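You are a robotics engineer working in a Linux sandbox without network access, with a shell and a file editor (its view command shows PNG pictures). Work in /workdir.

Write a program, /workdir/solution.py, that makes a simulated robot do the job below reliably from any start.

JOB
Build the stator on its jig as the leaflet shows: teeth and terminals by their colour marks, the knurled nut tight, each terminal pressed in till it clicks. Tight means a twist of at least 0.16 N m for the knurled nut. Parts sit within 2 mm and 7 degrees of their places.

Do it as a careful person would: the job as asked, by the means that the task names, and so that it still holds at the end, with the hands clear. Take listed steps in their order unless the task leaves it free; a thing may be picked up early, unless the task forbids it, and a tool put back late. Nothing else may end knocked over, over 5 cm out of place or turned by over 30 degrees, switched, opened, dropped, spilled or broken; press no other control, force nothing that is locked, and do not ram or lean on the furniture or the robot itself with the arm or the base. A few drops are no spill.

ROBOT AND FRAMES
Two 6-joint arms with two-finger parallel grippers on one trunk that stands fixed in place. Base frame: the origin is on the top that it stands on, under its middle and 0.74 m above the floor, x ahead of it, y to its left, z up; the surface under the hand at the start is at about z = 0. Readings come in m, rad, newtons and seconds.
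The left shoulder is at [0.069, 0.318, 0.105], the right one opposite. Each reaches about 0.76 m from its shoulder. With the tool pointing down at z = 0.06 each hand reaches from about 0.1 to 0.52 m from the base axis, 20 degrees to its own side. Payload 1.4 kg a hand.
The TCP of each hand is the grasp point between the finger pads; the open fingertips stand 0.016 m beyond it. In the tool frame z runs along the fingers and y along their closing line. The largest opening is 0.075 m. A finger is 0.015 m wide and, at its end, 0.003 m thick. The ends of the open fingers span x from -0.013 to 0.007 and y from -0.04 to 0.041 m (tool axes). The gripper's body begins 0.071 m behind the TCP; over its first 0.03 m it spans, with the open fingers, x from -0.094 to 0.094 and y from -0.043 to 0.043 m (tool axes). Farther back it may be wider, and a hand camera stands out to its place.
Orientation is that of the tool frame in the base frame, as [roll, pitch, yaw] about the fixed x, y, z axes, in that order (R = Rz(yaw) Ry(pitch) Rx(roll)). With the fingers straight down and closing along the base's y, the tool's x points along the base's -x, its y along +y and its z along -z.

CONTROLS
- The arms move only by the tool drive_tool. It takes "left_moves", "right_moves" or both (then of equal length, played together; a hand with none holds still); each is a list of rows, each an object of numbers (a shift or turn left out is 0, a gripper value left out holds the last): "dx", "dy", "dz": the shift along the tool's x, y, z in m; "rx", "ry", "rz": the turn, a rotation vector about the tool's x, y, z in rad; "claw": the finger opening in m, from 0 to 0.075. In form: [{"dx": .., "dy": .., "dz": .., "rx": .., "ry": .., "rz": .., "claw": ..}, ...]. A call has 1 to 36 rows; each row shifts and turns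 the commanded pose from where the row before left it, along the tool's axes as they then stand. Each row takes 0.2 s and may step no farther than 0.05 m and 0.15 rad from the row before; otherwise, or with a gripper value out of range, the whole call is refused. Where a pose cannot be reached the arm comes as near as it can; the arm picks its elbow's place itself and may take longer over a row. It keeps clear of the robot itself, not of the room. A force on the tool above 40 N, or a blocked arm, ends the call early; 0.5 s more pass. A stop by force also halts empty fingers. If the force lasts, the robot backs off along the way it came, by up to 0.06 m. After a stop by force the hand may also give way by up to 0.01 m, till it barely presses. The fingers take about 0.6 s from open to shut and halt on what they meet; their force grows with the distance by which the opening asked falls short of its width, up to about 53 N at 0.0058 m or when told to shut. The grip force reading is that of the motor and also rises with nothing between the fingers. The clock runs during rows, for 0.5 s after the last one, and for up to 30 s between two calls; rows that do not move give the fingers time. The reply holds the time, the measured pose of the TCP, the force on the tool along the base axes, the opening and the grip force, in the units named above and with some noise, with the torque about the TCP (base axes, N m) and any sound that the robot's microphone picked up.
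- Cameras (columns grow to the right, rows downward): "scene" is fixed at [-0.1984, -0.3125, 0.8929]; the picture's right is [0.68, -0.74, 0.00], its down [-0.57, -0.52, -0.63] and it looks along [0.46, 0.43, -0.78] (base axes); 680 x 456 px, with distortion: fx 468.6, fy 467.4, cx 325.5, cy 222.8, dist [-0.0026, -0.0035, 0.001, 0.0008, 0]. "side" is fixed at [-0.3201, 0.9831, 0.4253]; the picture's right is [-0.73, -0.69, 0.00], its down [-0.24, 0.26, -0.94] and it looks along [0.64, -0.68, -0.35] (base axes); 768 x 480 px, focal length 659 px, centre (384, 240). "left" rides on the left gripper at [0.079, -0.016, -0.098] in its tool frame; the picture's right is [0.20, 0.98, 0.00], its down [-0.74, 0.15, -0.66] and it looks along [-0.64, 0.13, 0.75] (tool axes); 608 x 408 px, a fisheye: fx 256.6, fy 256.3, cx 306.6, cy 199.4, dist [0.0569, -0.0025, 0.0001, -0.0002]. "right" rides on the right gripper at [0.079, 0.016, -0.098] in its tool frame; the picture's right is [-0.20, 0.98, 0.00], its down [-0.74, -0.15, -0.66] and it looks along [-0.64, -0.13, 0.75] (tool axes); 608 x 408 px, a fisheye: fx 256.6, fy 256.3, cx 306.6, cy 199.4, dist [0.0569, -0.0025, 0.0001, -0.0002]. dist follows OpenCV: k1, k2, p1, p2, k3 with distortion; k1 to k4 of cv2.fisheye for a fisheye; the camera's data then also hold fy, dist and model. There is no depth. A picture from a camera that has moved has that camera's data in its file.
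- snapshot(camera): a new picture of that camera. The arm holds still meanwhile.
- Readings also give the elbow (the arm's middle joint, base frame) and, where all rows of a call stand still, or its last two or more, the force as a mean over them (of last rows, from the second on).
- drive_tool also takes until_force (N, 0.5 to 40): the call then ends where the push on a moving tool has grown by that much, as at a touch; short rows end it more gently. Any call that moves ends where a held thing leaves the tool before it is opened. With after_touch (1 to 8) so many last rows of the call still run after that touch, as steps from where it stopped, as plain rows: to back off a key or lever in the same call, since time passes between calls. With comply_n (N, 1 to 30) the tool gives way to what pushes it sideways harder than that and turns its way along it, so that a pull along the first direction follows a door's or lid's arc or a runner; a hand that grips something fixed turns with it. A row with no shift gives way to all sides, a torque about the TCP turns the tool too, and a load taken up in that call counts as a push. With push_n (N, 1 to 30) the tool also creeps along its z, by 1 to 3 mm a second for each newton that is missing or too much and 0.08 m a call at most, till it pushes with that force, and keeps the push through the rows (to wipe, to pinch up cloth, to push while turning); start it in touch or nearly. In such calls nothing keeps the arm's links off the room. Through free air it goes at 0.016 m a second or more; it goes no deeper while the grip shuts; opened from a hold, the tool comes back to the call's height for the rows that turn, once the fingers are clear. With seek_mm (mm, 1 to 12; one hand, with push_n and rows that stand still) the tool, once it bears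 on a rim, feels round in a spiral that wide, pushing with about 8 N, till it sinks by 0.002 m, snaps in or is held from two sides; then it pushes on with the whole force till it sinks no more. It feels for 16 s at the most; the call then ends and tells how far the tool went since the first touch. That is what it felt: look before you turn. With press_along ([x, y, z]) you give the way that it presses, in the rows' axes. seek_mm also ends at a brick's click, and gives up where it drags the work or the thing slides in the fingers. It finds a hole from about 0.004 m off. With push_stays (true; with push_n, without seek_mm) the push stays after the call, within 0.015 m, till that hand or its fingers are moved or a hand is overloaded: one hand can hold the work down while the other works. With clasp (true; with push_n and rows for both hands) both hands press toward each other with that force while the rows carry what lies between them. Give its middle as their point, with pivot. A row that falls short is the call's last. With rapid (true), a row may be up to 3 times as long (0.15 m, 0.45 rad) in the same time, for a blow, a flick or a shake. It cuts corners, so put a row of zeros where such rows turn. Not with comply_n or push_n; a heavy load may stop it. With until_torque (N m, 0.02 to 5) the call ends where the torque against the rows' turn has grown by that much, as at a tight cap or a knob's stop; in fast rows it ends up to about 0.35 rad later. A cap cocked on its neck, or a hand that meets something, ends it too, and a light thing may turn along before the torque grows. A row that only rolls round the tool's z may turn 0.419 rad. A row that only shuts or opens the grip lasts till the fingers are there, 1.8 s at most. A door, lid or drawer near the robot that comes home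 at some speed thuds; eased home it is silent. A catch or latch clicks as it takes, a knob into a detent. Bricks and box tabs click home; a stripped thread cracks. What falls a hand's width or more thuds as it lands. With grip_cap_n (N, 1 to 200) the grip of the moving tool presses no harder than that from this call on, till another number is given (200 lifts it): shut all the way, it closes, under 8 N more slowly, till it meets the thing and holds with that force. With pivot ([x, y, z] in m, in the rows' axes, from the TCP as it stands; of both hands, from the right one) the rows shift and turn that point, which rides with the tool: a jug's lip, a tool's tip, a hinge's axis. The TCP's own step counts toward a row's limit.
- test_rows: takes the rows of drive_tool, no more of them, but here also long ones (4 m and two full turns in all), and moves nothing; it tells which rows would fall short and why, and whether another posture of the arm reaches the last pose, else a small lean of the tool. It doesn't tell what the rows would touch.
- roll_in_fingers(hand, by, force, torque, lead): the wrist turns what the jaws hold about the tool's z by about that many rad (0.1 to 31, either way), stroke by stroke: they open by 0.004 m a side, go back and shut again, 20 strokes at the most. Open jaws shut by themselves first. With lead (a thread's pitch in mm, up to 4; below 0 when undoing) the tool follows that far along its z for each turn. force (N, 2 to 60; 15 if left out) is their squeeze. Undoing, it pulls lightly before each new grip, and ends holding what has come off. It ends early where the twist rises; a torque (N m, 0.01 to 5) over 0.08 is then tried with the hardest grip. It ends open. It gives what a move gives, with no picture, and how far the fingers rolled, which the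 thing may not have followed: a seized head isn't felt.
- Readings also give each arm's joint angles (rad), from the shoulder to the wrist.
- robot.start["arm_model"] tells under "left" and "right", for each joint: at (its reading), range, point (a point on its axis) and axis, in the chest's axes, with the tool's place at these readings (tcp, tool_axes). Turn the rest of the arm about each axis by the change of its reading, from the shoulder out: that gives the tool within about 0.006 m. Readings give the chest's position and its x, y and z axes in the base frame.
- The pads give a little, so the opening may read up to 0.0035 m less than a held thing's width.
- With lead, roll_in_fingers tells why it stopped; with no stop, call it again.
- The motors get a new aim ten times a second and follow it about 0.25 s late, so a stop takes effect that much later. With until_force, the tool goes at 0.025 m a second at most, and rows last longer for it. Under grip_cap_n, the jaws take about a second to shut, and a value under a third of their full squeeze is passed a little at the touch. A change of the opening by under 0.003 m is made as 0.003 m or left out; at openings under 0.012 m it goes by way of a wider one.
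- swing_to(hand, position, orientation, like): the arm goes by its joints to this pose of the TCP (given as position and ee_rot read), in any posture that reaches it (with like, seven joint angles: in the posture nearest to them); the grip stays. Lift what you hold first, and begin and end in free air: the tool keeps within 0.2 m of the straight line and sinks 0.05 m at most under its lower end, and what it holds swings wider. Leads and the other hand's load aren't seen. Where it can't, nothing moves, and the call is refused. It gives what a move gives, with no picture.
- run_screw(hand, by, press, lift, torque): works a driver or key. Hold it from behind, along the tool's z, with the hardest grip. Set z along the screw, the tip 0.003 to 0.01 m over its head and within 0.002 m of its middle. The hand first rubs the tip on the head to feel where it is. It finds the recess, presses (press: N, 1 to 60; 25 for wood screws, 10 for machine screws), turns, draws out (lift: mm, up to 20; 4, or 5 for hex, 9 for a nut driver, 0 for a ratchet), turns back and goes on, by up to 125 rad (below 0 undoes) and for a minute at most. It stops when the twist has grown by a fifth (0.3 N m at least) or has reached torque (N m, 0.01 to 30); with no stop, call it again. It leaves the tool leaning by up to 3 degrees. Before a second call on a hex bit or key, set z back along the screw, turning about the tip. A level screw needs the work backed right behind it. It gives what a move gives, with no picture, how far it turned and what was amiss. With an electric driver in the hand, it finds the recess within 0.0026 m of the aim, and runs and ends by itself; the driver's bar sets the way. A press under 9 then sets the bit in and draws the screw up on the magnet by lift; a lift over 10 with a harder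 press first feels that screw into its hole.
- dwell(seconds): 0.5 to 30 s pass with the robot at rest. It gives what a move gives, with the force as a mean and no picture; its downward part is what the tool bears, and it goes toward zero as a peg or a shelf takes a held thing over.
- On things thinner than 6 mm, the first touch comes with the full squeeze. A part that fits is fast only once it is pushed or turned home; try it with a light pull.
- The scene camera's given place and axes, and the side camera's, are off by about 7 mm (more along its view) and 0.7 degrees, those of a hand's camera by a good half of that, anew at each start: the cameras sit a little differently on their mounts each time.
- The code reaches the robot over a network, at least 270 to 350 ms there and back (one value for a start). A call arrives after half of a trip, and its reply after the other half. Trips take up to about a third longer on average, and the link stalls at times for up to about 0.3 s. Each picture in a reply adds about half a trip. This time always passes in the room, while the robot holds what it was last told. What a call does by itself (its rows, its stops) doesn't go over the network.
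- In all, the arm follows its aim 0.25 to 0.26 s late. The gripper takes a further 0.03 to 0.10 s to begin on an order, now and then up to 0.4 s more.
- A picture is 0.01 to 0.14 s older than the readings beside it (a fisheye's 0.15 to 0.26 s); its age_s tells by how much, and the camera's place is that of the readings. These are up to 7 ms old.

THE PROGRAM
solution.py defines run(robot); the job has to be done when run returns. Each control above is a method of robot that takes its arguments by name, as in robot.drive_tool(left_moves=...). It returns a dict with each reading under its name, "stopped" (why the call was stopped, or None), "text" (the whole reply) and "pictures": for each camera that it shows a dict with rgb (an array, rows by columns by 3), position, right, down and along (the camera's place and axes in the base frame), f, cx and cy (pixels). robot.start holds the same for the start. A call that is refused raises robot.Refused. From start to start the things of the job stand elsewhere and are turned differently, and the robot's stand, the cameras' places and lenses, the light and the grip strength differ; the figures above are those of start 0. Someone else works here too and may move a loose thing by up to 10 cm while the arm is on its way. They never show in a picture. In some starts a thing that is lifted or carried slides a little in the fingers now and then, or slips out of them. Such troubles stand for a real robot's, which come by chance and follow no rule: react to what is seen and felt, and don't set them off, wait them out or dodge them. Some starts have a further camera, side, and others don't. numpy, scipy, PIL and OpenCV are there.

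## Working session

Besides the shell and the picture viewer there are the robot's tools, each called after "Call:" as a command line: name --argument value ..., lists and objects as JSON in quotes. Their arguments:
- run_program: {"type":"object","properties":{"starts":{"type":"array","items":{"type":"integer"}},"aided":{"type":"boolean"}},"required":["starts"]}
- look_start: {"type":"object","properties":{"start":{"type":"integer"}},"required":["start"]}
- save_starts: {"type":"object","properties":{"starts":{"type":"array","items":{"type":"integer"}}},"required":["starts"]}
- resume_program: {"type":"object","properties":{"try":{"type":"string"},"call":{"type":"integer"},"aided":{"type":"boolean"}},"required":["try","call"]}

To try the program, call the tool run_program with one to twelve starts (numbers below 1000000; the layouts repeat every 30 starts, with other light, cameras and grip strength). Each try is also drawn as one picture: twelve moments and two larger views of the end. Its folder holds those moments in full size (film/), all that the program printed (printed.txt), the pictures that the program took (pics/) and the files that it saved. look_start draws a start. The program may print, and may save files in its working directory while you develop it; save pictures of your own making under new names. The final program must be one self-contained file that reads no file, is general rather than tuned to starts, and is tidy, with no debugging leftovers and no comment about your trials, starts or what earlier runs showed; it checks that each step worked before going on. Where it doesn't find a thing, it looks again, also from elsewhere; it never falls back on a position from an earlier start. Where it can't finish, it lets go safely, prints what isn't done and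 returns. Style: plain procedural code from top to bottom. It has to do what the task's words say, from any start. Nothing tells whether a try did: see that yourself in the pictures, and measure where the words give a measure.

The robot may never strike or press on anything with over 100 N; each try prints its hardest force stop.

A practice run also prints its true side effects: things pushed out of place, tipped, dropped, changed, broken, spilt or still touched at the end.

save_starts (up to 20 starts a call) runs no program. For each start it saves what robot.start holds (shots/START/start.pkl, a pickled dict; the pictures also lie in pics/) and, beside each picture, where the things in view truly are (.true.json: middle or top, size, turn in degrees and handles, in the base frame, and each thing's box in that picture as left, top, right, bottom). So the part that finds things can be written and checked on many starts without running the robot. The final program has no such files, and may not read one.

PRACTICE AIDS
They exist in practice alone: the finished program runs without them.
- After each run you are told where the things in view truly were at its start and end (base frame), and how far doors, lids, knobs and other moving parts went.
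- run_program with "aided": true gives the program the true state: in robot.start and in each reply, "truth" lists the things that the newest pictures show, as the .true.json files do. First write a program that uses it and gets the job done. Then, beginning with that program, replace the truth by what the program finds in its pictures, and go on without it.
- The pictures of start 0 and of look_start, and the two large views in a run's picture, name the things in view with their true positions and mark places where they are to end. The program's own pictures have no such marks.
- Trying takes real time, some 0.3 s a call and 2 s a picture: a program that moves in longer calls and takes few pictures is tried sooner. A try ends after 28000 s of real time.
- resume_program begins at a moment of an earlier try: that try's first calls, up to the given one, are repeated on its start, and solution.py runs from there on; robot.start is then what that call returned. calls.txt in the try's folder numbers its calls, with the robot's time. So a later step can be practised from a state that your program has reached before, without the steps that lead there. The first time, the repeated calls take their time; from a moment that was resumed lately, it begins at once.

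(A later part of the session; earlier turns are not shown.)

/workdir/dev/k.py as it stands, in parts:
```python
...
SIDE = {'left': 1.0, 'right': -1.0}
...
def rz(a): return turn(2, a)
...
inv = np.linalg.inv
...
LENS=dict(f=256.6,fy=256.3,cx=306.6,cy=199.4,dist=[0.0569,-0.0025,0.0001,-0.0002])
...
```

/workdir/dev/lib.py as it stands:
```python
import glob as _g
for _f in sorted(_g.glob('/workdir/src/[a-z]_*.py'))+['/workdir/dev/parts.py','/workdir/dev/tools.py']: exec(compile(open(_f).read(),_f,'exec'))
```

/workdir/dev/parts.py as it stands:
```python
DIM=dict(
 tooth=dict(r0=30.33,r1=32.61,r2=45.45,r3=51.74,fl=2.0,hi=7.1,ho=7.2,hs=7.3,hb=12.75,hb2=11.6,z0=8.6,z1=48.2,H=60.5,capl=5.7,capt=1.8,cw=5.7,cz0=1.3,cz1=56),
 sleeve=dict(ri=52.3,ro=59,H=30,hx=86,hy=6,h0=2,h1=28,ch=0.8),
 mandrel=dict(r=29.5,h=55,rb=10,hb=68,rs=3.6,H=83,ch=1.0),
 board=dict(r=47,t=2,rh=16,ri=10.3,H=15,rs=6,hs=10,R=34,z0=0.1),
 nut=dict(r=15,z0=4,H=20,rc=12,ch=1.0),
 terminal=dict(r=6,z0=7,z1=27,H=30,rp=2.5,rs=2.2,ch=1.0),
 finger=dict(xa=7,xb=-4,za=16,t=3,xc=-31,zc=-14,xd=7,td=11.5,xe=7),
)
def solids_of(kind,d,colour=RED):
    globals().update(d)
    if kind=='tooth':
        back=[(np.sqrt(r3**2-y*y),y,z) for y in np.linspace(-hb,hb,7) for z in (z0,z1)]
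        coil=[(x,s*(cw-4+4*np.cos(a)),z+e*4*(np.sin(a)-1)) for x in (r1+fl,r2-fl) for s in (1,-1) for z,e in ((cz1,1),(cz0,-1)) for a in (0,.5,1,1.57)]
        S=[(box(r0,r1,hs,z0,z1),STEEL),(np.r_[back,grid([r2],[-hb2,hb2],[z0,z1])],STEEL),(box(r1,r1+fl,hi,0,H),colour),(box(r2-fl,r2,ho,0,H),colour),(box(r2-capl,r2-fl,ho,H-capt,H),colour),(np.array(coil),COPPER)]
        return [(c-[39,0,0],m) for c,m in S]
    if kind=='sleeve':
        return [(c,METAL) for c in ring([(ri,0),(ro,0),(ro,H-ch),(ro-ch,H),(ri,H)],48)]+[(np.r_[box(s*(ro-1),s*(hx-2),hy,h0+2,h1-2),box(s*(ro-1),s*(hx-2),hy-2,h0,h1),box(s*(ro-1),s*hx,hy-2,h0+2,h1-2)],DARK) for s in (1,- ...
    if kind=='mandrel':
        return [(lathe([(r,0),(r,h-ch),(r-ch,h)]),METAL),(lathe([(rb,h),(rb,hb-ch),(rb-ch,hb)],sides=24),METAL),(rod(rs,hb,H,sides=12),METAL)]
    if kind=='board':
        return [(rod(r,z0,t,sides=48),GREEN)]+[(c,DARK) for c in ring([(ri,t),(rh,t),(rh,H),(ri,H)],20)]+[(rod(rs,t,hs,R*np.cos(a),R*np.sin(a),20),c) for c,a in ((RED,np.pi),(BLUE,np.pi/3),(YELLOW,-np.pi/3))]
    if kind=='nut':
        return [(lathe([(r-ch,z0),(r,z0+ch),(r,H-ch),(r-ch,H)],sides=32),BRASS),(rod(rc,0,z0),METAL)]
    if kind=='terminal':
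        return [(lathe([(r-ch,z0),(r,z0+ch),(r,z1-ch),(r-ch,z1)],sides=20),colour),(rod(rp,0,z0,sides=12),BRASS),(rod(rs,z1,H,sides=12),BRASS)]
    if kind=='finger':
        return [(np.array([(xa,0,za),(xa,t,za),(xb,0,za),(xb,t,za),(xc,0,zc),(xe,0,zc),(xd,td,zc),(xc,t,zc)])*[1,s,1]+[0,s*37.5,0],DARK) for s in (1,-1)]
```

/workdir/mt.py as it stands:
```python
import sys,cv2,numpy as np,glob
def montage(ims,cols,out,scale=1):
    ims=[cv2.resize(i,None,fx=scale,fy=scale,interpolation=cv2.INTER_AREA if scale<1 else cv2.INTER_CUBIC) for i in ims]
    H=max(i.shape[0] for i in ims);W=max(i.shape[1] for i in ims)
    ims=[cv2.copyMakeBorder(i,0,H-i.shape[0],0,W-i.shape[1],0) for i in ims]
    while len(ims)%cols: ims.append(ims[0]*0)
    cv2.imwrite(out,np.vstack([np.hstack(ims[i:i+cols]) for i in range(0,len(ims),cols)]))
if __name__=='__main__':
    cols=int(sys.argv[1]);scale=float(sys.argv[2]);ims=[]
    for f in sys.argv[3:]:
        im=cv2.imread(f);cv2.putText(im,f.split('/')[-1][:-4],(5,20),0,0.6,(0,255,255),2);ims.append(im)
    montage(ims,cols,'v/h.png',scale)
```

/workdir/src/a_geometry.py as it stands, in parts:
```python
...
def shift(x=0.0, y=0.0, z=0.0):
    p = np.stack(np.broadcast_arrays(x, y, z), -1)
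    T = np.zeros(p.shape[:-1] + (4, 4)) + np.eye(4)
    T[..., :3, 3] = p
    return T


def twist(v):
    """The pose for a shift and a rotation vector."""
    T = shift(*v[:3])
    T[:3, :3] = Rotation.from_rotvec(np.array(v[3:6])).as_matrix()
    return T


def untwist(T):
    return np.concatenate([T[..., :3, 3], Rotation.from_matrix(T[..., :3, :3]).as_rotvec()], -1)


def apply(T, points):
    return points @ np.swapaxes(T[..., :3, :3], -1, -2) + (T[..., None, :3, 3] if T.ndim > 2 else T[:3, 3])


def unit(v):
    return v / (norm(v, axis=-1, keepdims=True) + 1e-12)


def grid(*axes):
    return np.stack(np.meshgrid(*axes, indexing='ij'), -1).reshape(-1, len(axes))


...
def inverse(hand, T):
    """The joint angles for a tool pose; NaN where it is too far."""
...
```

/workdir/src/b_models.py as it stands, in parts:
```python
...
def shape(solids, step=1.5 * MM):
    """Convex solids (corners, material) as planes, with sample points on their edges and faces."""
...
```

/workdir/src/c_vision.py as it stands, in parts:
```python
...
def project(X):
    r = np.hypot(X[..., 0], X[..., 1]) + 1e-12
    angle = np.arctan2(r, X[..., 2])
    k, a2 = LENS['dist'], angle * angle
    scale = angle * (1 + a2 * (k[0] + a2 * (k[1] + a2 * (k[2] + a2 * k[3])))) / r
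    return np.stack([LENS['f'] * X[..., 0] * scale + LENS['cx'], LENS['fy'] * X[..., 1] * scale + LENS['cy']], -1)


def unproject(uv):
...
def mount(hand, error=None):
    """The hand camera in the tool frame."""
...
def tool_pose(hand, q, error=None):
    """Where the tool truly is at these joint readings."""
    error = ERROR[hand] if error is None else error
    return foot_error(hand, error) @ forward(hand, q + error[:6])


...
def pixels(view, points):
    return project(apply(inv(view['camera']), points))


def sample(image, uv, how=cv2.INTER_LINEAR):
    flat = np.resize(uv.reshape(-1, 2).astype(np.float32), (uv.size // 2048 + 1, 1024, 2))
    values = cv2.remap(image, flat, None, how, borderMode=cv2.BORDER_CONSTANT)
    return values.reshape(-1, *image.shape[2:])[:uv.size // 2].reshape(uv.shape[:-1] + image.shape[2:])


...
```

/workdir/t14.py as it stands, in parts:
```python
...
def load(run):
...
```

View /workdir/v/h.png

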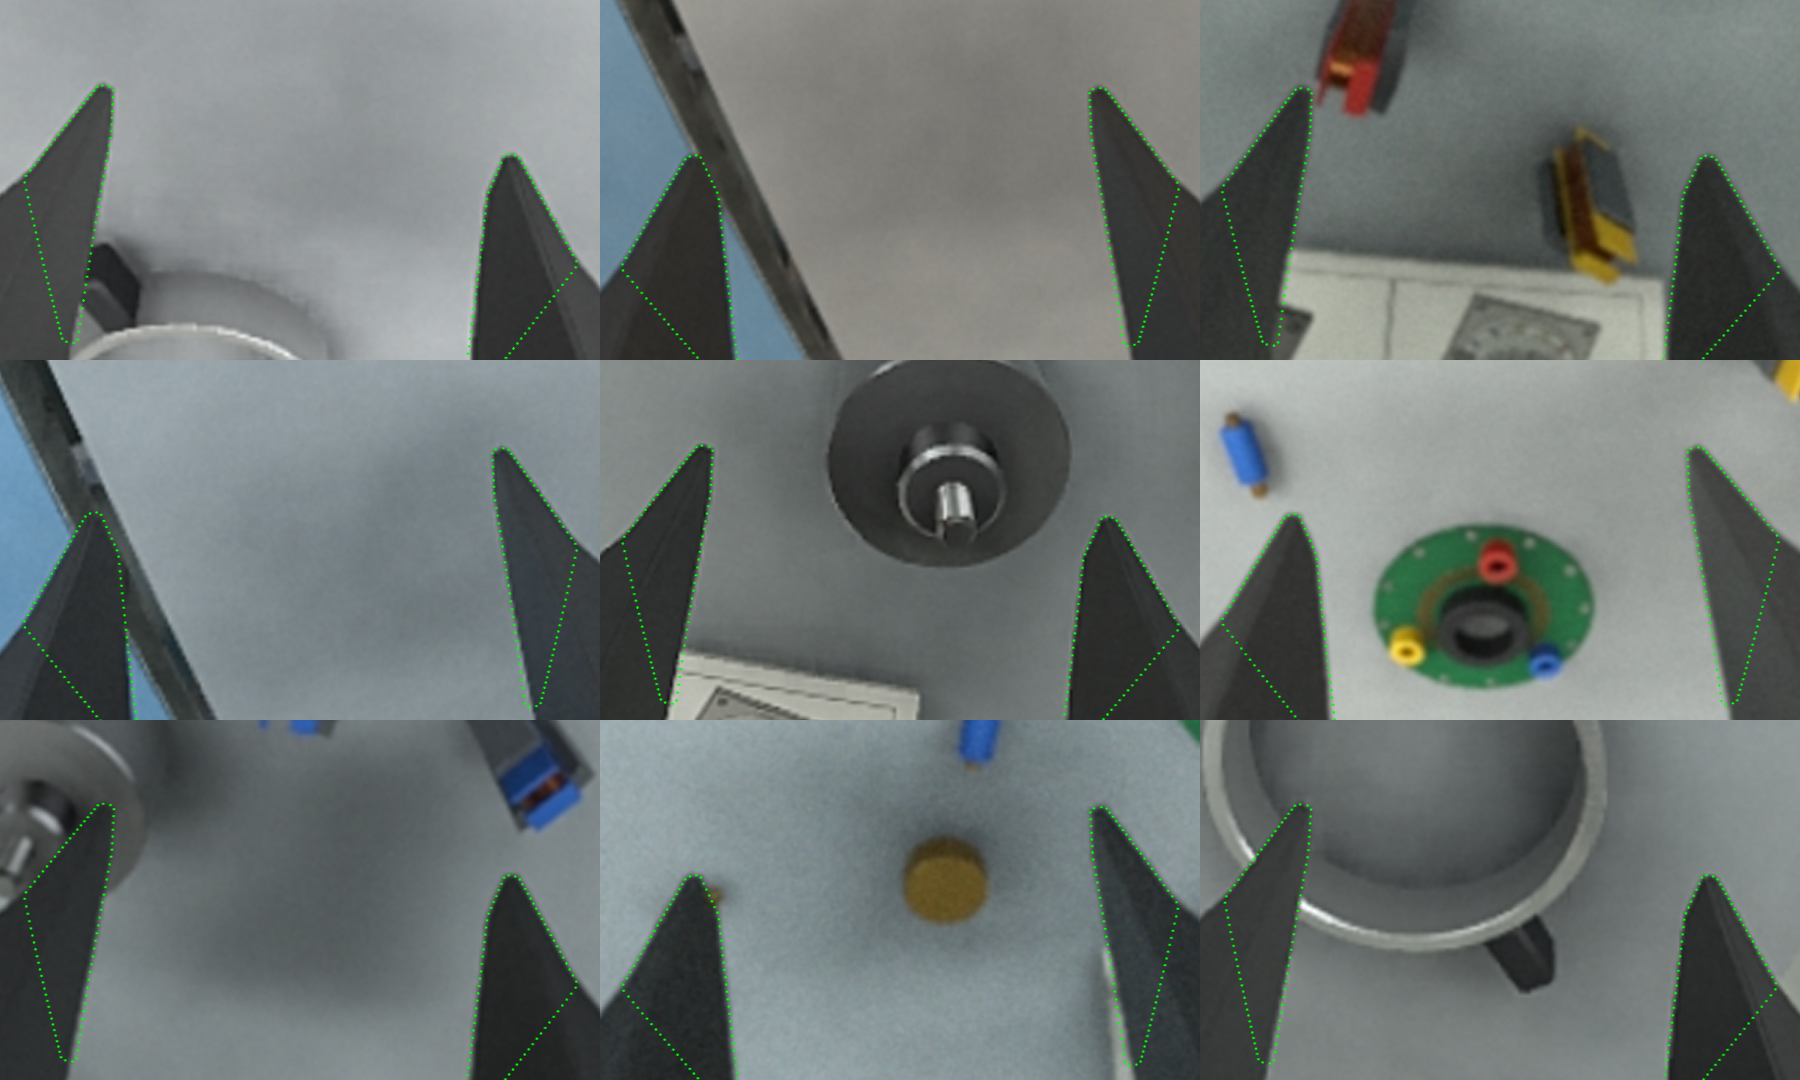

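```bash
cd /workdir && python3 - <<'EOF'
s=open('dev/parts.py').read()
s=s.replace("def solids_of(kind,d,colour=RED):\n    globals().update(d)\n","def solids_of(kind,d,colour=RED):\n    import types\n    return types.FunctionType(_solids.__code__,{**globals(),**d})(kind,colour)\ndef _solids(kind,colour):\n")
s=s.replace("finger=dict(xa=7,xb=-4,za=16,t=3,xc=-31,zc=-14,xd=7,td=11.5,xe=7)","finger=dict(xa=6.7,xb=-4.1,za=15.7,t=2.8,xc=-31.4,zc=-14,xd=7,td=7.8,xe=7)")
open('dev/parts.py','w').write(s)
EOF
cat > src/d_calibration.py <<'EOF'
# ---------------------------------------------------------------- the jig, and the arms' errors measured on it

JIG_TOP = 0.022
POCKET_ANGLES = np.radians(15 + 30 * np.arange(12))
MARK_COLOURS = np.array([YELLOW, BLUE, BLUE, RED, RED, YELLOW] * 2)
MARKS = 0.065 * np.c_[np.cos(POCKET_ANGLES), np.sin(POCKET_ANGLES), np.zeros(12)] + [0, 0, JIG_TOP]
TIP = [(6.7, 0, 15.7), (6.7, 2.8, 15.7), (-4.1, 0, 15.7), (-4.1, 2.8, 15.7), (-31.4, 0, -14), (-31.4, 2.8, -14), (7, 0, -14), (7, 7.8, -14)]
ROOT = [(8, 0, -14), (8, 9, -14), (-33, 0, -14), (-33, 4, -14), (8, 0, -60), (8, 30, -42), (8, 30, -60), (-85, 0, -60), (-85, 12, -60)]


def fingers(opening, parts=(TIP, ROOT)):
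    return [(np.array(part) * [1, s, 1] + [0, s * opening / MM / 2, 0], DARK) for part in parts for s in (1, -1)]


def open_pixels(hand, opening):
    """1 where the camera looks past its own gripper."""
    mask = np.zeros((408, 608), np.uint8)
    cv2.circle(mask, (round(LENS['cx']), round(LENS['cy'])), 296, 1, -1)
    mask[:2], mask[:, :2], mask[:, -2:], mask[292:] = 0, 0, 0, 0
    for corners, _ in fingers(opening):
        points = np.concatenate([corners + (np.roll(corners, k, 0) - corners) * share for k in range(1, 5) for share in (0, 0.5)])
        cv2.fillConvexPoly(mask, cv2.convexHull(project(apply(inv(mount(hand)), points * MM)).round().astype(np.int32)), 0)
    return cv2.erode(mask, np.ones((5, 5), np.uint8)).astype(np.float32)


def develop(view):
    """Bring a picture up to date with the calibration: true camera pose, colour balance, mask."""
    view['tool'] = tool_pose(view['hand'], view['joints'])
    view['camera'] = view['tool'] @ mount(view['hand'])
    view['image'] = view['rgb'].astype(np.float32) * WHITE[view['hand']]
    view['open'] = open_pixels(view['hand'], view['opening'])
    return view


def make_view(hand, picture, opening):
    LENS.update({key: picture[key] for key in ('f', 'fy', 'cx', 'cy', 'dist')})
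    camera = shift(*picture['position'])
    camera[:3, :3] = Rotation.from_matrix(np.array([picture['right'], picture['down'], picture['along']]).T).as_matrix()
    joints = inverse(hand, camera @ inv(mount(hand, np.zeros(17))))
    return develop(dict(hand=hand, rgb=picture['rgb'], joints=joints, opening=opening))


def on_plane(view, uv, z):
    eye, rays = view['camera'][:3, 3], unproject(uv) @ view['camera'][:3, :3].T
    return eye + rays * ((z - eye[2]) / np.minimum(rays[..., 2], -1e-3))[..., None]


def colour_spots(image):
    """Small round spots of red, yellow or blue: colour, column, row."""
    r, g, b = np.moveaxis(image, -1, 0) / (image.max(-1) + 15)
    spots = []
    for colour, level in enumerate((r - np.maximum(g, b) - abs(g - b), np.minimum(r, g) - b - abs(r - g) / 2, (b - r) / 2)):
        _, labels, stats, _ = cv2.connectedComponentsWithStats((level > 0.14).astype(np.uint8))
        for label, (x, y, w, h, area) in enumerate(stats):
            if 6 < area < 700 and area > 0.5 * w * h and 1 < x < 606 - w and 1 < y < 406 - h:
                rows, columns = np.mgrid[y - 2:y + h + 2, x - 2:x + w + 2]
                patch = level[rows, columns]
                weight = np.clip(1.6 * patch / np.percentile(patch[labels[rows, columns] == label], 80) - 0.3, 0, 1)
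                spots.append((colour, np.average(columns, weights=weight), np.average(rows, weights=weight)))
    return np.array(spots).reshape(-1, 3)


def find_marks(view):
    """The jig's ring of colour marks in a picture: the jig's pose to the camera, which marks show, and where."""
    spots = colour_spots(view['image'])
    points = on_plane(view, spots[:, 1:], JIG_TOP)
    pairs = (spots[:, :1] == MARK_COLOURS) & (norm(points - view['camera'][:3, 3], axis=1) < 0.7)[:, None]
    if pairs.sum() < 8:
        return None
    guesses = []
    for heading in np.radians([0, -15, 15, -30, 30]):
        middles = (points[:, None] - apply(rz(heading), MARKS))[pairs]
        votes = np.exp(-((middles[:, None] - middles) ** 2).sum(-1) / 0.009 ** 2).sum(1)
        guesses += [(v - abs(heading), shift(*m) @ rz(heading)) for v, m in zip(votes, middles)]
    for _, guess in sorted(guesses, key=lambda g: -g[0])[:12:3]:
        jig = inv(view['camera']) @ guess
        scale = LENS['f'] / norm(jig[:3, 3])
        for tolerance in (0.013 * scale, 0.007 * scale, 2.0, 0.7):
            gaps = norm(project(apply(jig, MARKS))[:, None] - spots[:, 1:], axis=2) + 1e3 * (MARK_COLOURS[:, None] != spots[:, 0])
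            shown, uv = gaps.min(1) < tolerance, spots[gaps.argmin(1), 1:]
            if shown.sum() < (5 if tolerance > 2 else 8):
                break
            step = least_squares(lambda x: np.r_[(project(apply(jig @ twist(x), MARKS)) - uv)[shown].ravel(), x[3:] * tolerance],
                                 np.zeros(6), loss='soft_l1', f_scale=0.1 * tolerance)
            jig = jig @ twist(step.x)
        else:
            if (view['camera'] @ jig)[2, 2] > 0.98 and np.std(step.fun) < 0.16:
                return dict(jig=jig, shown=shown, uv=uv)
    return None


def measure_fingertips(hand, views):
    """Where the tool frame lies to the camera, from the outline of the open fingers."""
    camera = mount(hand, np.zeros(17))
    rows, columns = np.mgrid[:408, :608]
    tips = (unproject(np.dstack([columns, rows])) @ camera[:3, :3].T @ unit(np.array([-0.090, 0, 0.072])) < 0).astype(np.float32)
    tips = (unproject(np.dstack([columns, rows])) @ camera[:3, :3].T @ [0.090, 0, 0.072] > 0).astype(np.float32)
    backlit = np.sort([v['image'] for v in views], axis=0)[-2]
    view = dict(camera=camera, image=backlit, open=tips)
    pose, support = fit(shape(fingers(views[0]['opening'], [TIP])), np.eye(4), [view], [0.003, 0.003, 0.006, 0.005, 0.005, 0.008], camera)
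    return inv(camera) @ pose, support


def calibrate(views, tools):
    """Find both arms' errors and the jig's pose from the pictures of its marks."""
    seen = {hand: [v for v in views if v['hand'] == hand and v.get('marks')] for hand in SIDE}
    firmness = np.r_[[10, 15, 20, 6, 8, 8], [60] * 3, [50] * 3, [60] * 3, [30, 20]]
    pads = np.array([[0, 0.0375, 0.01], [0, -0.0375, 0.01]])

    def misfit(x):
        jig, parts = shift(x[0], x[1]) @ rz(x[2]), []
        for hand, error in zip(SIDE, x[3:].reshape(2, -1)):
            parts += [error * firmness, 3000 * (apply(inv(mount(hand, error)), pads) - apply(tools[hand], pads))]
            if seen[hand]:
                cameras = tool_pose(hand, np.array([v['joints'] for v in seen[hand]]), error) @ mount(hand, error)
                gaps = project(apply(inv(cameras) @ jig, MARKS)) - [v['marks']['uv'] for v in seen[hand]]
                parts.append(gaps[np.array([v['marks']['shown'] for v in seen[hand]])])
        return np.concatenate([p.ravel() for p in parts])

    guesses = np.array([v['camera'] @ v['marks']['jig'] for hand in SIDE for v in seen[hand]])
    first = np.r_[np.median(guesses[:, :2, 3], axis=0), np.median(np.arctan2(guesses[:, 1, 0], guesses[:, 0, 0])), np.zeros(34)]
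    result = least_squares(misfit, first, loss='soft_l1', max_nfev=25)
    ERROR.update(zip(SIDE, result.x[3:].reshape(2, -1)))
    return shift(*result.x[:2]) @ rz(result.x[2]), float(np.sqrt(np.mean(result.fun ** 2)))


def balance_colours(views, jig):
    """Scale each camera's colours so that the table comes out a neutral grey."""
    table = apply(jig, grid(np.linspace(-0.15, 0.18, 20), np.linspace(-0.5, 0.5, 50), [0.0]))
    for hand in SIDE:
        shades = []
        for view in views:
            if view['hand'] == hand:
                uv = pixels(view, table)
                shades.append(sample(view['rgb'], uv)[sample(view['open'], uv) > 0.99])
        WHITE[hand] = (140 / np.median(np.concatenate(shades), axis=0)).astype(np.float32)


EOF
sed -i '/unit(np.array(\[-0.090/d' src/d_calibration.py
cat >> dev/tools.py <<'EOF'
def load_survey(run,verbose=True):
    L=pickle.load(open(run+'/log.pkl','rb'))
    for h in SIDE: ERROR[h]=np.zeros(17); WHITE[h]=np.ones(3,np.float32)
    V=[dict(make_view(e['h'],e['pic'],e['r'][e['h']+'_grip_width']),name=e['name'],truth=e['truth']) for e in L]
    f=run+'/cal.pkl'
    if os.path.exists(f): M,tools=pickle.load(open(f,'rb'))
    else:
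        M=[find_marks(v) for v in V]; tools={}
        for h in SIDE:
            tools[h],s=measure_fingertips(h,[v for v in V if v['hand']==h])
            if verbose: print(h,'fingers',round(s,2),untwist(inv(mount(h,np.zeros(17)))@inv(tools[h]))*1000)
        pickle.dump((M,tools),open(f,'wb'))
    for v,m in zip(V,M): v['marks']=m
    jig,rms=calibrate(V,tools)
    for v in V: develop(v)
    balance_colours(V,jig)
    for v in V: develop(v)
    if verbose:
        print(run,[sum(1 for v in V if v['hand']==h and v['marks']) for h in SIDE],'jig',untwist(jig)[[0,1,5]],'rms',round(rms,3),WHITE)
        for h in SIDE: e=ERROR[h]; print('   ',np.degrees(e[:6]).round(2),(e[6:9]*1e3).round(1),np.degrees(e[9:12]).round(2),(e[12:15]*1e3).round(1),np.degrees(e[15:]).round(2))
    T=[]
    for v in V:
        for t in v['truth'] or []:
            if not any(t['name']==u['name'] and norm(np.subtract(t['centre'],u['centre']))<0.005 for u in T): T.append(t)
    return V,jig,T
def kind_of(t): return [k for k in DIM if k in t['name']][0]
def colour_of(t): return {'red':0,'yel':1,'blu':2}.get(t['name'][:3],0)
def good_views(V,p,n=6,far=0.45):
    c=[(norm(v['camera'][:3,3]-p),i) for i,v in enumerate(V) if (sample(v['open'],pixels(v,p+grid([-.015,.015],[-.015,.015],[0.])))>0.99).all()]
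    return [V[i] for d,i in sorted(c)[:n] if d<far]
EOF
cat > t18.py <<'EOF'
exec(open('dev/lib.py').read())
MS={c:shape(solids_of('tooth',DIM['tooth'],c)) for c in range(3)}
for run in sorted(glob.glob('runs/008*')):
    V,jig,T=load_survey(run)
    for t in T:
        if 'tooth' not in t['name'] or t['tilt']: continue
        P=shift(*t['centre'][:2])@rz(np.radians(t['yaw']))@shift(-0.002); out=''
        for h in SIDE:
            vs=good_views([v for v in V if v['hand']==h],np.array(t['centre']))
            if len(vs)<2: out+=' '*60; continue
            Q,s=fit(MS[colour_of(t)],P,vs,[.008,.008,.005,.02,.02,.05]); D=untwist(Q@inv(P))[3:]
            out+=f"  {h[0]} {len(vs)} {s:.2f} {((Q-P)[:3,3]*1e3).round(1)} {np.degrees(D).round(1)}".ljust(60)
        print(str(t['centre'][:2]).ljust(18),out)
EOF
time python3 t18.py
```

```text
left fingers 0.92 [-0.8612 -6.0831  4.9381  2.0811  0.0191  0.3548]
right fingers 0.91 [ 1.3268 -4.3209 -5.7516  1.5824  1.0885 -3.9963]
runs/008_start1 [11, 12] jig [0.2763 0.2315 0.0021] rms 0.494 {'left': array([0.979 , 0.9211, 0.9459], dtype=float32), 'right': array([1.    , 0.9333, 0.9091], dtype=float32)}
    [ 0.14  0.88 -1.25  4.25  0.91 -0.47] [-1.3 -5.4  4.6] [ 0.24  0.22 -0.17] [ 0.1  4.2 -8.2] [ 0.22 -0.7 ]
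    [ 0.32  1.65  0.93  1.18 -1.11  3.54] [ 0.8 -4.7 -6.3] [-0.07  0.35 -0.45] [-0.1 -4.2  4.5] [-0.42 -1.72]
[0.413, 0.262]       l 6 0.39 [-12.4   6.8  -3.6] [ 0.1 -0.4  0.2]               r 3 0.41 [-12.9   7.3  -1.6] [0.1 0.2 0.4]                
[0.135, 0.413]       l 4 0.33 [-16.1   7.9  -1. ] [0.2 0.3 0.2]                                                                            
[0.459, 0.338]       l 6 0.36 [-12.    6.4  -2.2] [-0.2 -0.5 -0.8]                                                                         
[0.175, 0.578]       l 4 0.50 [-15.5  10.6  -1. ] [ 0.1  0.5 -0.3]                                                                         
[0.129, -0.172]      l 2 0.29 [-13.5   1.2  -1.8] [ 0.2  0.1 -0. ]               r 3 0.40 [-13.3   3.4   1.8] [-0.3 -0.2 -0.8]             
[0.351, 0.374]       l 6 0.40 [-12.6   7.3  -2. ] [ 0.1 -0.2 -0.4]                                                                         
[0.147, 0.478]       l 3 0.39 [-15.3   8.3   0. ] [0.2 0.1 0.2]                                                                            
[0.456, -0.051]                                                                  r 4 0.47 [-9.8  6.1 -0.3] [-0.  -0.1  0.7]                
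[0.123, 0.104]       l 6 0.37 [-14.7   4.2  -2.5] [-0.   0.4 -0.1]               r 6 0.40 [-14.2   5.2  -0.7] [-0.7 -0.1  0.1]             
[0.427, -0.122]                                                                  r 6 0.42 [-11.4   5.6   0.8] [-0.2 -0.1  0.2]             
[0.127, 0.352]       l 2 0.45 [-15.    6.7  -1. ] [-0.4  0.2 -0.4]               r 2 0.47 [-13.6   4.2  -1. ] [ 0.1 -0.1  0.5]             
[0.16, -0.04]        l 4 0.33 [-13.6   2.6  -3.1] [-0.1  0.3  0.5]               r 6 0.39 [-13.8   4.9   1.1] [-0.4  0.2  0.7]             
left fingers 0.92 [ 3.8709  1.3052 -7.7552 -0.0134  1.3338 -2.0677]
right fingers 0.89 [ 1.6928 -4.2756  1.4582  0.7284  1.454  -1.8039]
runs/008_start3 [11, 12] jig [0.2833 0.0268 0.0028] rms 0.657 {'left': array([1.    , 0.9459, 0.9333], dtype=float32), 'right': array([0.9929, 0.9032, 0.8917], dtype=float32)}
    [ 0.34 -0.39  0.44  1.3   2.52 -0.11] [ 3.8  1.5 -9.2] [-0.4   0.12 -0.37] [ 0.1 -1.2 -3.7] [ 0.73 -0.52]
    [ 0.5   0.    0.07  0.93  0.57 -1.11] [ 0.6 -5.5  0.1] [-0.67  0.52  0.19] [-0.1  1.2 -2. ] [-0.76 -0.53]
[0.11, 0.005]        l 5 0.29 [-7.8 -1.8 -4.6] [ 0.   0.1 -0.6]                  r 5 0.29 [-8.4  2.6 -2.2] [-0.3  0.  -0.4]                
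[0.392, 0.09]        l 6 0.32 [-7.   1.9 -2.4] [-0.  -0.2  0.9]                  r 6 0.26 [-6.   3.2 -3.4] [-0.2  0.   0.4]                
[0.059, -0.099]      l 3 0.45 [-7.3 -1.  -2.9] [-0.2  0.3 -0.2]                  r 4 0.34 [-7.5  0.9 -1.5] [-0.2  0.  -0.9]                
[0.4, 0.157]         l 6 0.38 [-6.5  1.8 -3. ] [-0.1  0.2 -0. ]                  r 5 0.32 [-6.   4.1 -3.7] [0.1 0.1 0. ]                   
[0.472, 0.019]       l 6 0.35 [-4.9  1.6 -2.7] [-0.3 -0.4 -0.7]                  r 6 0.29 [-5.6  2.6 -3.9] [-0.3 -0.3  0.5]                
[0.382, 0.294]       l 6 0.38 [-6.2  2.6 -1.3] [ 0.7 -0.6  0.7]                                                                            
[0.17, 0.014]        l 6 0.34 [-7.1  0.7 -3.2] [-0.2  0.1  0.1]                  r 6 0.36 [-7.2  1.4 -2.6] [-0.6  0.1  0.1]                
[0.438, -0.031]      l 6 0.38 [-5.   1.4 -3.1] [ 0.1 -0.1 -0.2]                  r 6 0.34 [-6.3  3.  -3.3] [-0.1  0.7 -0.1]                
[0.156, 0.132]       l 6 0.35 [-7.1  1.6 -2.6] [ 0.  -0.1  0.5]                  r 4 0.34 [-8.2  4.7 -2.6] [-0.4  0.4  1.6]                
[0.396, 0.359]       l 5 0.37 [-5.5  3.6 -2.4] [ 0.4 -0.5  0.6]                                                                            
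[0.128, -0.238]                                                                  r 3 0.33 [-6.2 -1.5 -2.2] [-0.5  0.5  0.8]                
left fingers 0.88 [ 0.5939 -1.1167 -9.8714  0.4972  0.1306 -1.8185]
right fingers 0.87 [ 0.1215 -0.6836  7.675   0.9779  1.7742  6.0941]
runs/008_start4 [12, 8] jig [ 0.2956 -0.1677  0.0362] rms 0.5 {'left': array([1.0853, 1.037 , 1.0526], dtype=float32), 'right': array([1.1024, 1.1382, 1.1765], dtype=float32)}
    [-2.65  2.34  0.2   2.92 -2.33  1.3 ] [  0.1  -2.6 -10.5] [-0.71  0.38 -0.85] [ 3.6  5.7 -3.4] [ 0.27 -2.43]
    [ 2.05  0.27 -0.42 -3.05 -0.51  2.4 ] [-1.1 -1.4  6.8] [-0.42  0.69  0.16] [-3.6 -5.7 -1.1] [-0.61 -0.34]
[0.495, -0.464]                                                                  r 4 0.36 [18.6 12.7 -0.1] [-0.1 -0.5  1.8]                
[0.399, 0.126]       l 4 0.45 [-4.1 10.8 -1.8] [ 0.  -0.3  2.3]                  r 3 0.34 [-4.4  9.4 -1.3] [-0.  -0.6  0.8]                
[0.142, -0.232]      l 6 0.41 [ 8.6  3.1 -1.7] [-0.1 -0.1  1.8]                                                                            
[0.125, -0.147]      l 6 0.43 [ 5.5 -0.1 -2.5] [ 0.1 -0.3  1.2]                  r 3 0.39 [ 4.5  1.3 -1.7] [ 0.2 -0.3  1.6]                
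[0.421, -0.272]      l 2 0.27 [ 9.7  8.3 -3.6] [-0.1  0.1  1.9]                  r 5 0.47 [10.3 12.6 -2.5] [ 0.2 -0.2  1.2]                
[0.177, 0.061]       l 6 0.37 [-3.1  2.7 -2.5] [ 0.1 -0.2  2.4]                  r 6 0.35 [-2.8  5.8 -3.8] [0.4 0.1 1.7]                   
[0.108, -0.066]      l 6 0.42 [ 0.8 -1.1 -2.9] [0.1 0.  0.8]                     r 4 0.32 [ 1.1  2.4 -4. ] [-0.2 -0.3  1.3]                
[0.393, -0.194]      l 6 0.34 [ 5.9  9.5 -2.7] [-0.   0.3  2.1]                  r 6 0.34 [ 7.2 10.7 -2.8] [-0.4 -0.1  0.9]                
[0.441, -0.168]      l 4 0.40 [ 4.9 12.5 -2.9] [0.1 0.2 1.3]                     r 6 0.38 [ 6.6 13.4 -2. ] [ 0.3 -0.4  2. ]                
[0.172, -0.485]                                                                  r 2 0.45 [16.8  0.4 -0.7] [-0.6 -0.1  1.4]                
[0.123, -0.435]                                                                  r 2 0.28 [16.  -0.5 -3.4] [-0.1 -0.1  1. ]                
left fingers 0.9 [ 1.9286  1.5926 -1.7477 -1.0874  0.3973  3.2932]
right fingers 0.89 [ 1.3413 -0.3648  7.8931 -0.3341  0.4099 -5.558 ]
runs/008_start6 [12, 12] jig [ 0.2383 -0.2246 -0.005 ] rms 0.527 {'left': array([1.2174, 1.1667, 1.1765], dtype=float32), 'right': array([1.0145, 0.9589, 0.9459], dtype=float32)}
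    [ 0.34  1.25  0.2  -0.68  0.99 -3.39] [ 2.7  0.3 -2.8] [-0.66 -0.19 -0.36] [-0.1  0.   2.7] [ 0.18 -1.  ]
    [ 0.24  0.42 -0.9   0.87  1.07  4.14] [1.4 0.7 7.5] [ 0.08  0.05 -0.75] [ 0.1 -0.  -7.4] [ 0.27 -0.75]
[0.047, -0.15]       l 6 0.38 [-1.6  0.8 -2.3] [ 0.2 -0.3 -0.3]                  r 2 0.36 [-2.7  2.3 -3.6] [ 0.2 -0.1 -0.5]                
[0.078, -0.046]      l 3 0.49 [-1.1  0.3 -2.4] [ 0.2 -0.4 -0.8]                                                                            
[0.283, -0.674]                                                                  r 2 0.52 [-3.6 -3.2 -4. ] [-0.3 -0.5  0.9]                
[0.071, 0.171]                                                                                                                             
[0.069, -0.506]                                                                  r 3 0.32 [-5.1 -2.9 -4.8] [-0.   0.2 -0.5]                
[0.189, 0.165]       l 2 0.50 [-1.2  2.2 -0.7] [ 0.   0.3 -0.4]                                                                            
[0.407, -0.314]      l 2 0.44 [-1.  -2.1 -2.8] [-0.1 -0.4 -0.4]                  r 6 0.33 [-0.5 -0.5 -3.5] [ 0.  -0.2 -0.4]                
[0.4, -0.146]        l 5 0.45 [ 0.4 -1.5 -2.3] [0.3 0.  0. ]                     r 6 0.36 [-0.2 -0.9 -2.1] [ 0.  -0.4 -1.2]                
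[0.138, -0.646]                                                                  r 3 0.36 [-4.6 -2.6 -4.3] [-0.   0.2 -1.6]                
[0.084, -0.556]                                                                  r 3 0.28 [-4.7 -3.  -4.1] [-0.6  0.5  1.1]                
real	0m12.562s
user	0m14.590s
sys	0m0.583s
```

```bash
cd /workdir && python3 t12.py >/dev/null && cp v/h.png v/h1.png && cat > t19.py <<'EOF'
exec(open('dev/lib.py').read())
V,jig,T=load_survey('runs/008_start4',False)
ims=[]
for v in (V[2],V[3]):
    im=np.clip(v['image'][...,::-1]*1.3,0,255).astype(np.uint8); cs,_=cv2.findContours(v['open'].astype(np.uint8),1,1); cv2.drawContours(im,cs,-1,(0,255,0),1); ims.append(im)
a=cv2.imread('v/h1.png'); b=np.hstack(ims); b=cv2.resize(b,(a.shape[1],b.shape[0]*a.shape[1]//b.shape[1])); cv2.imwrite('v/h.png',np.vstack([a,b]))
EOF
python3 t19.py
```

```text
(no output)
```

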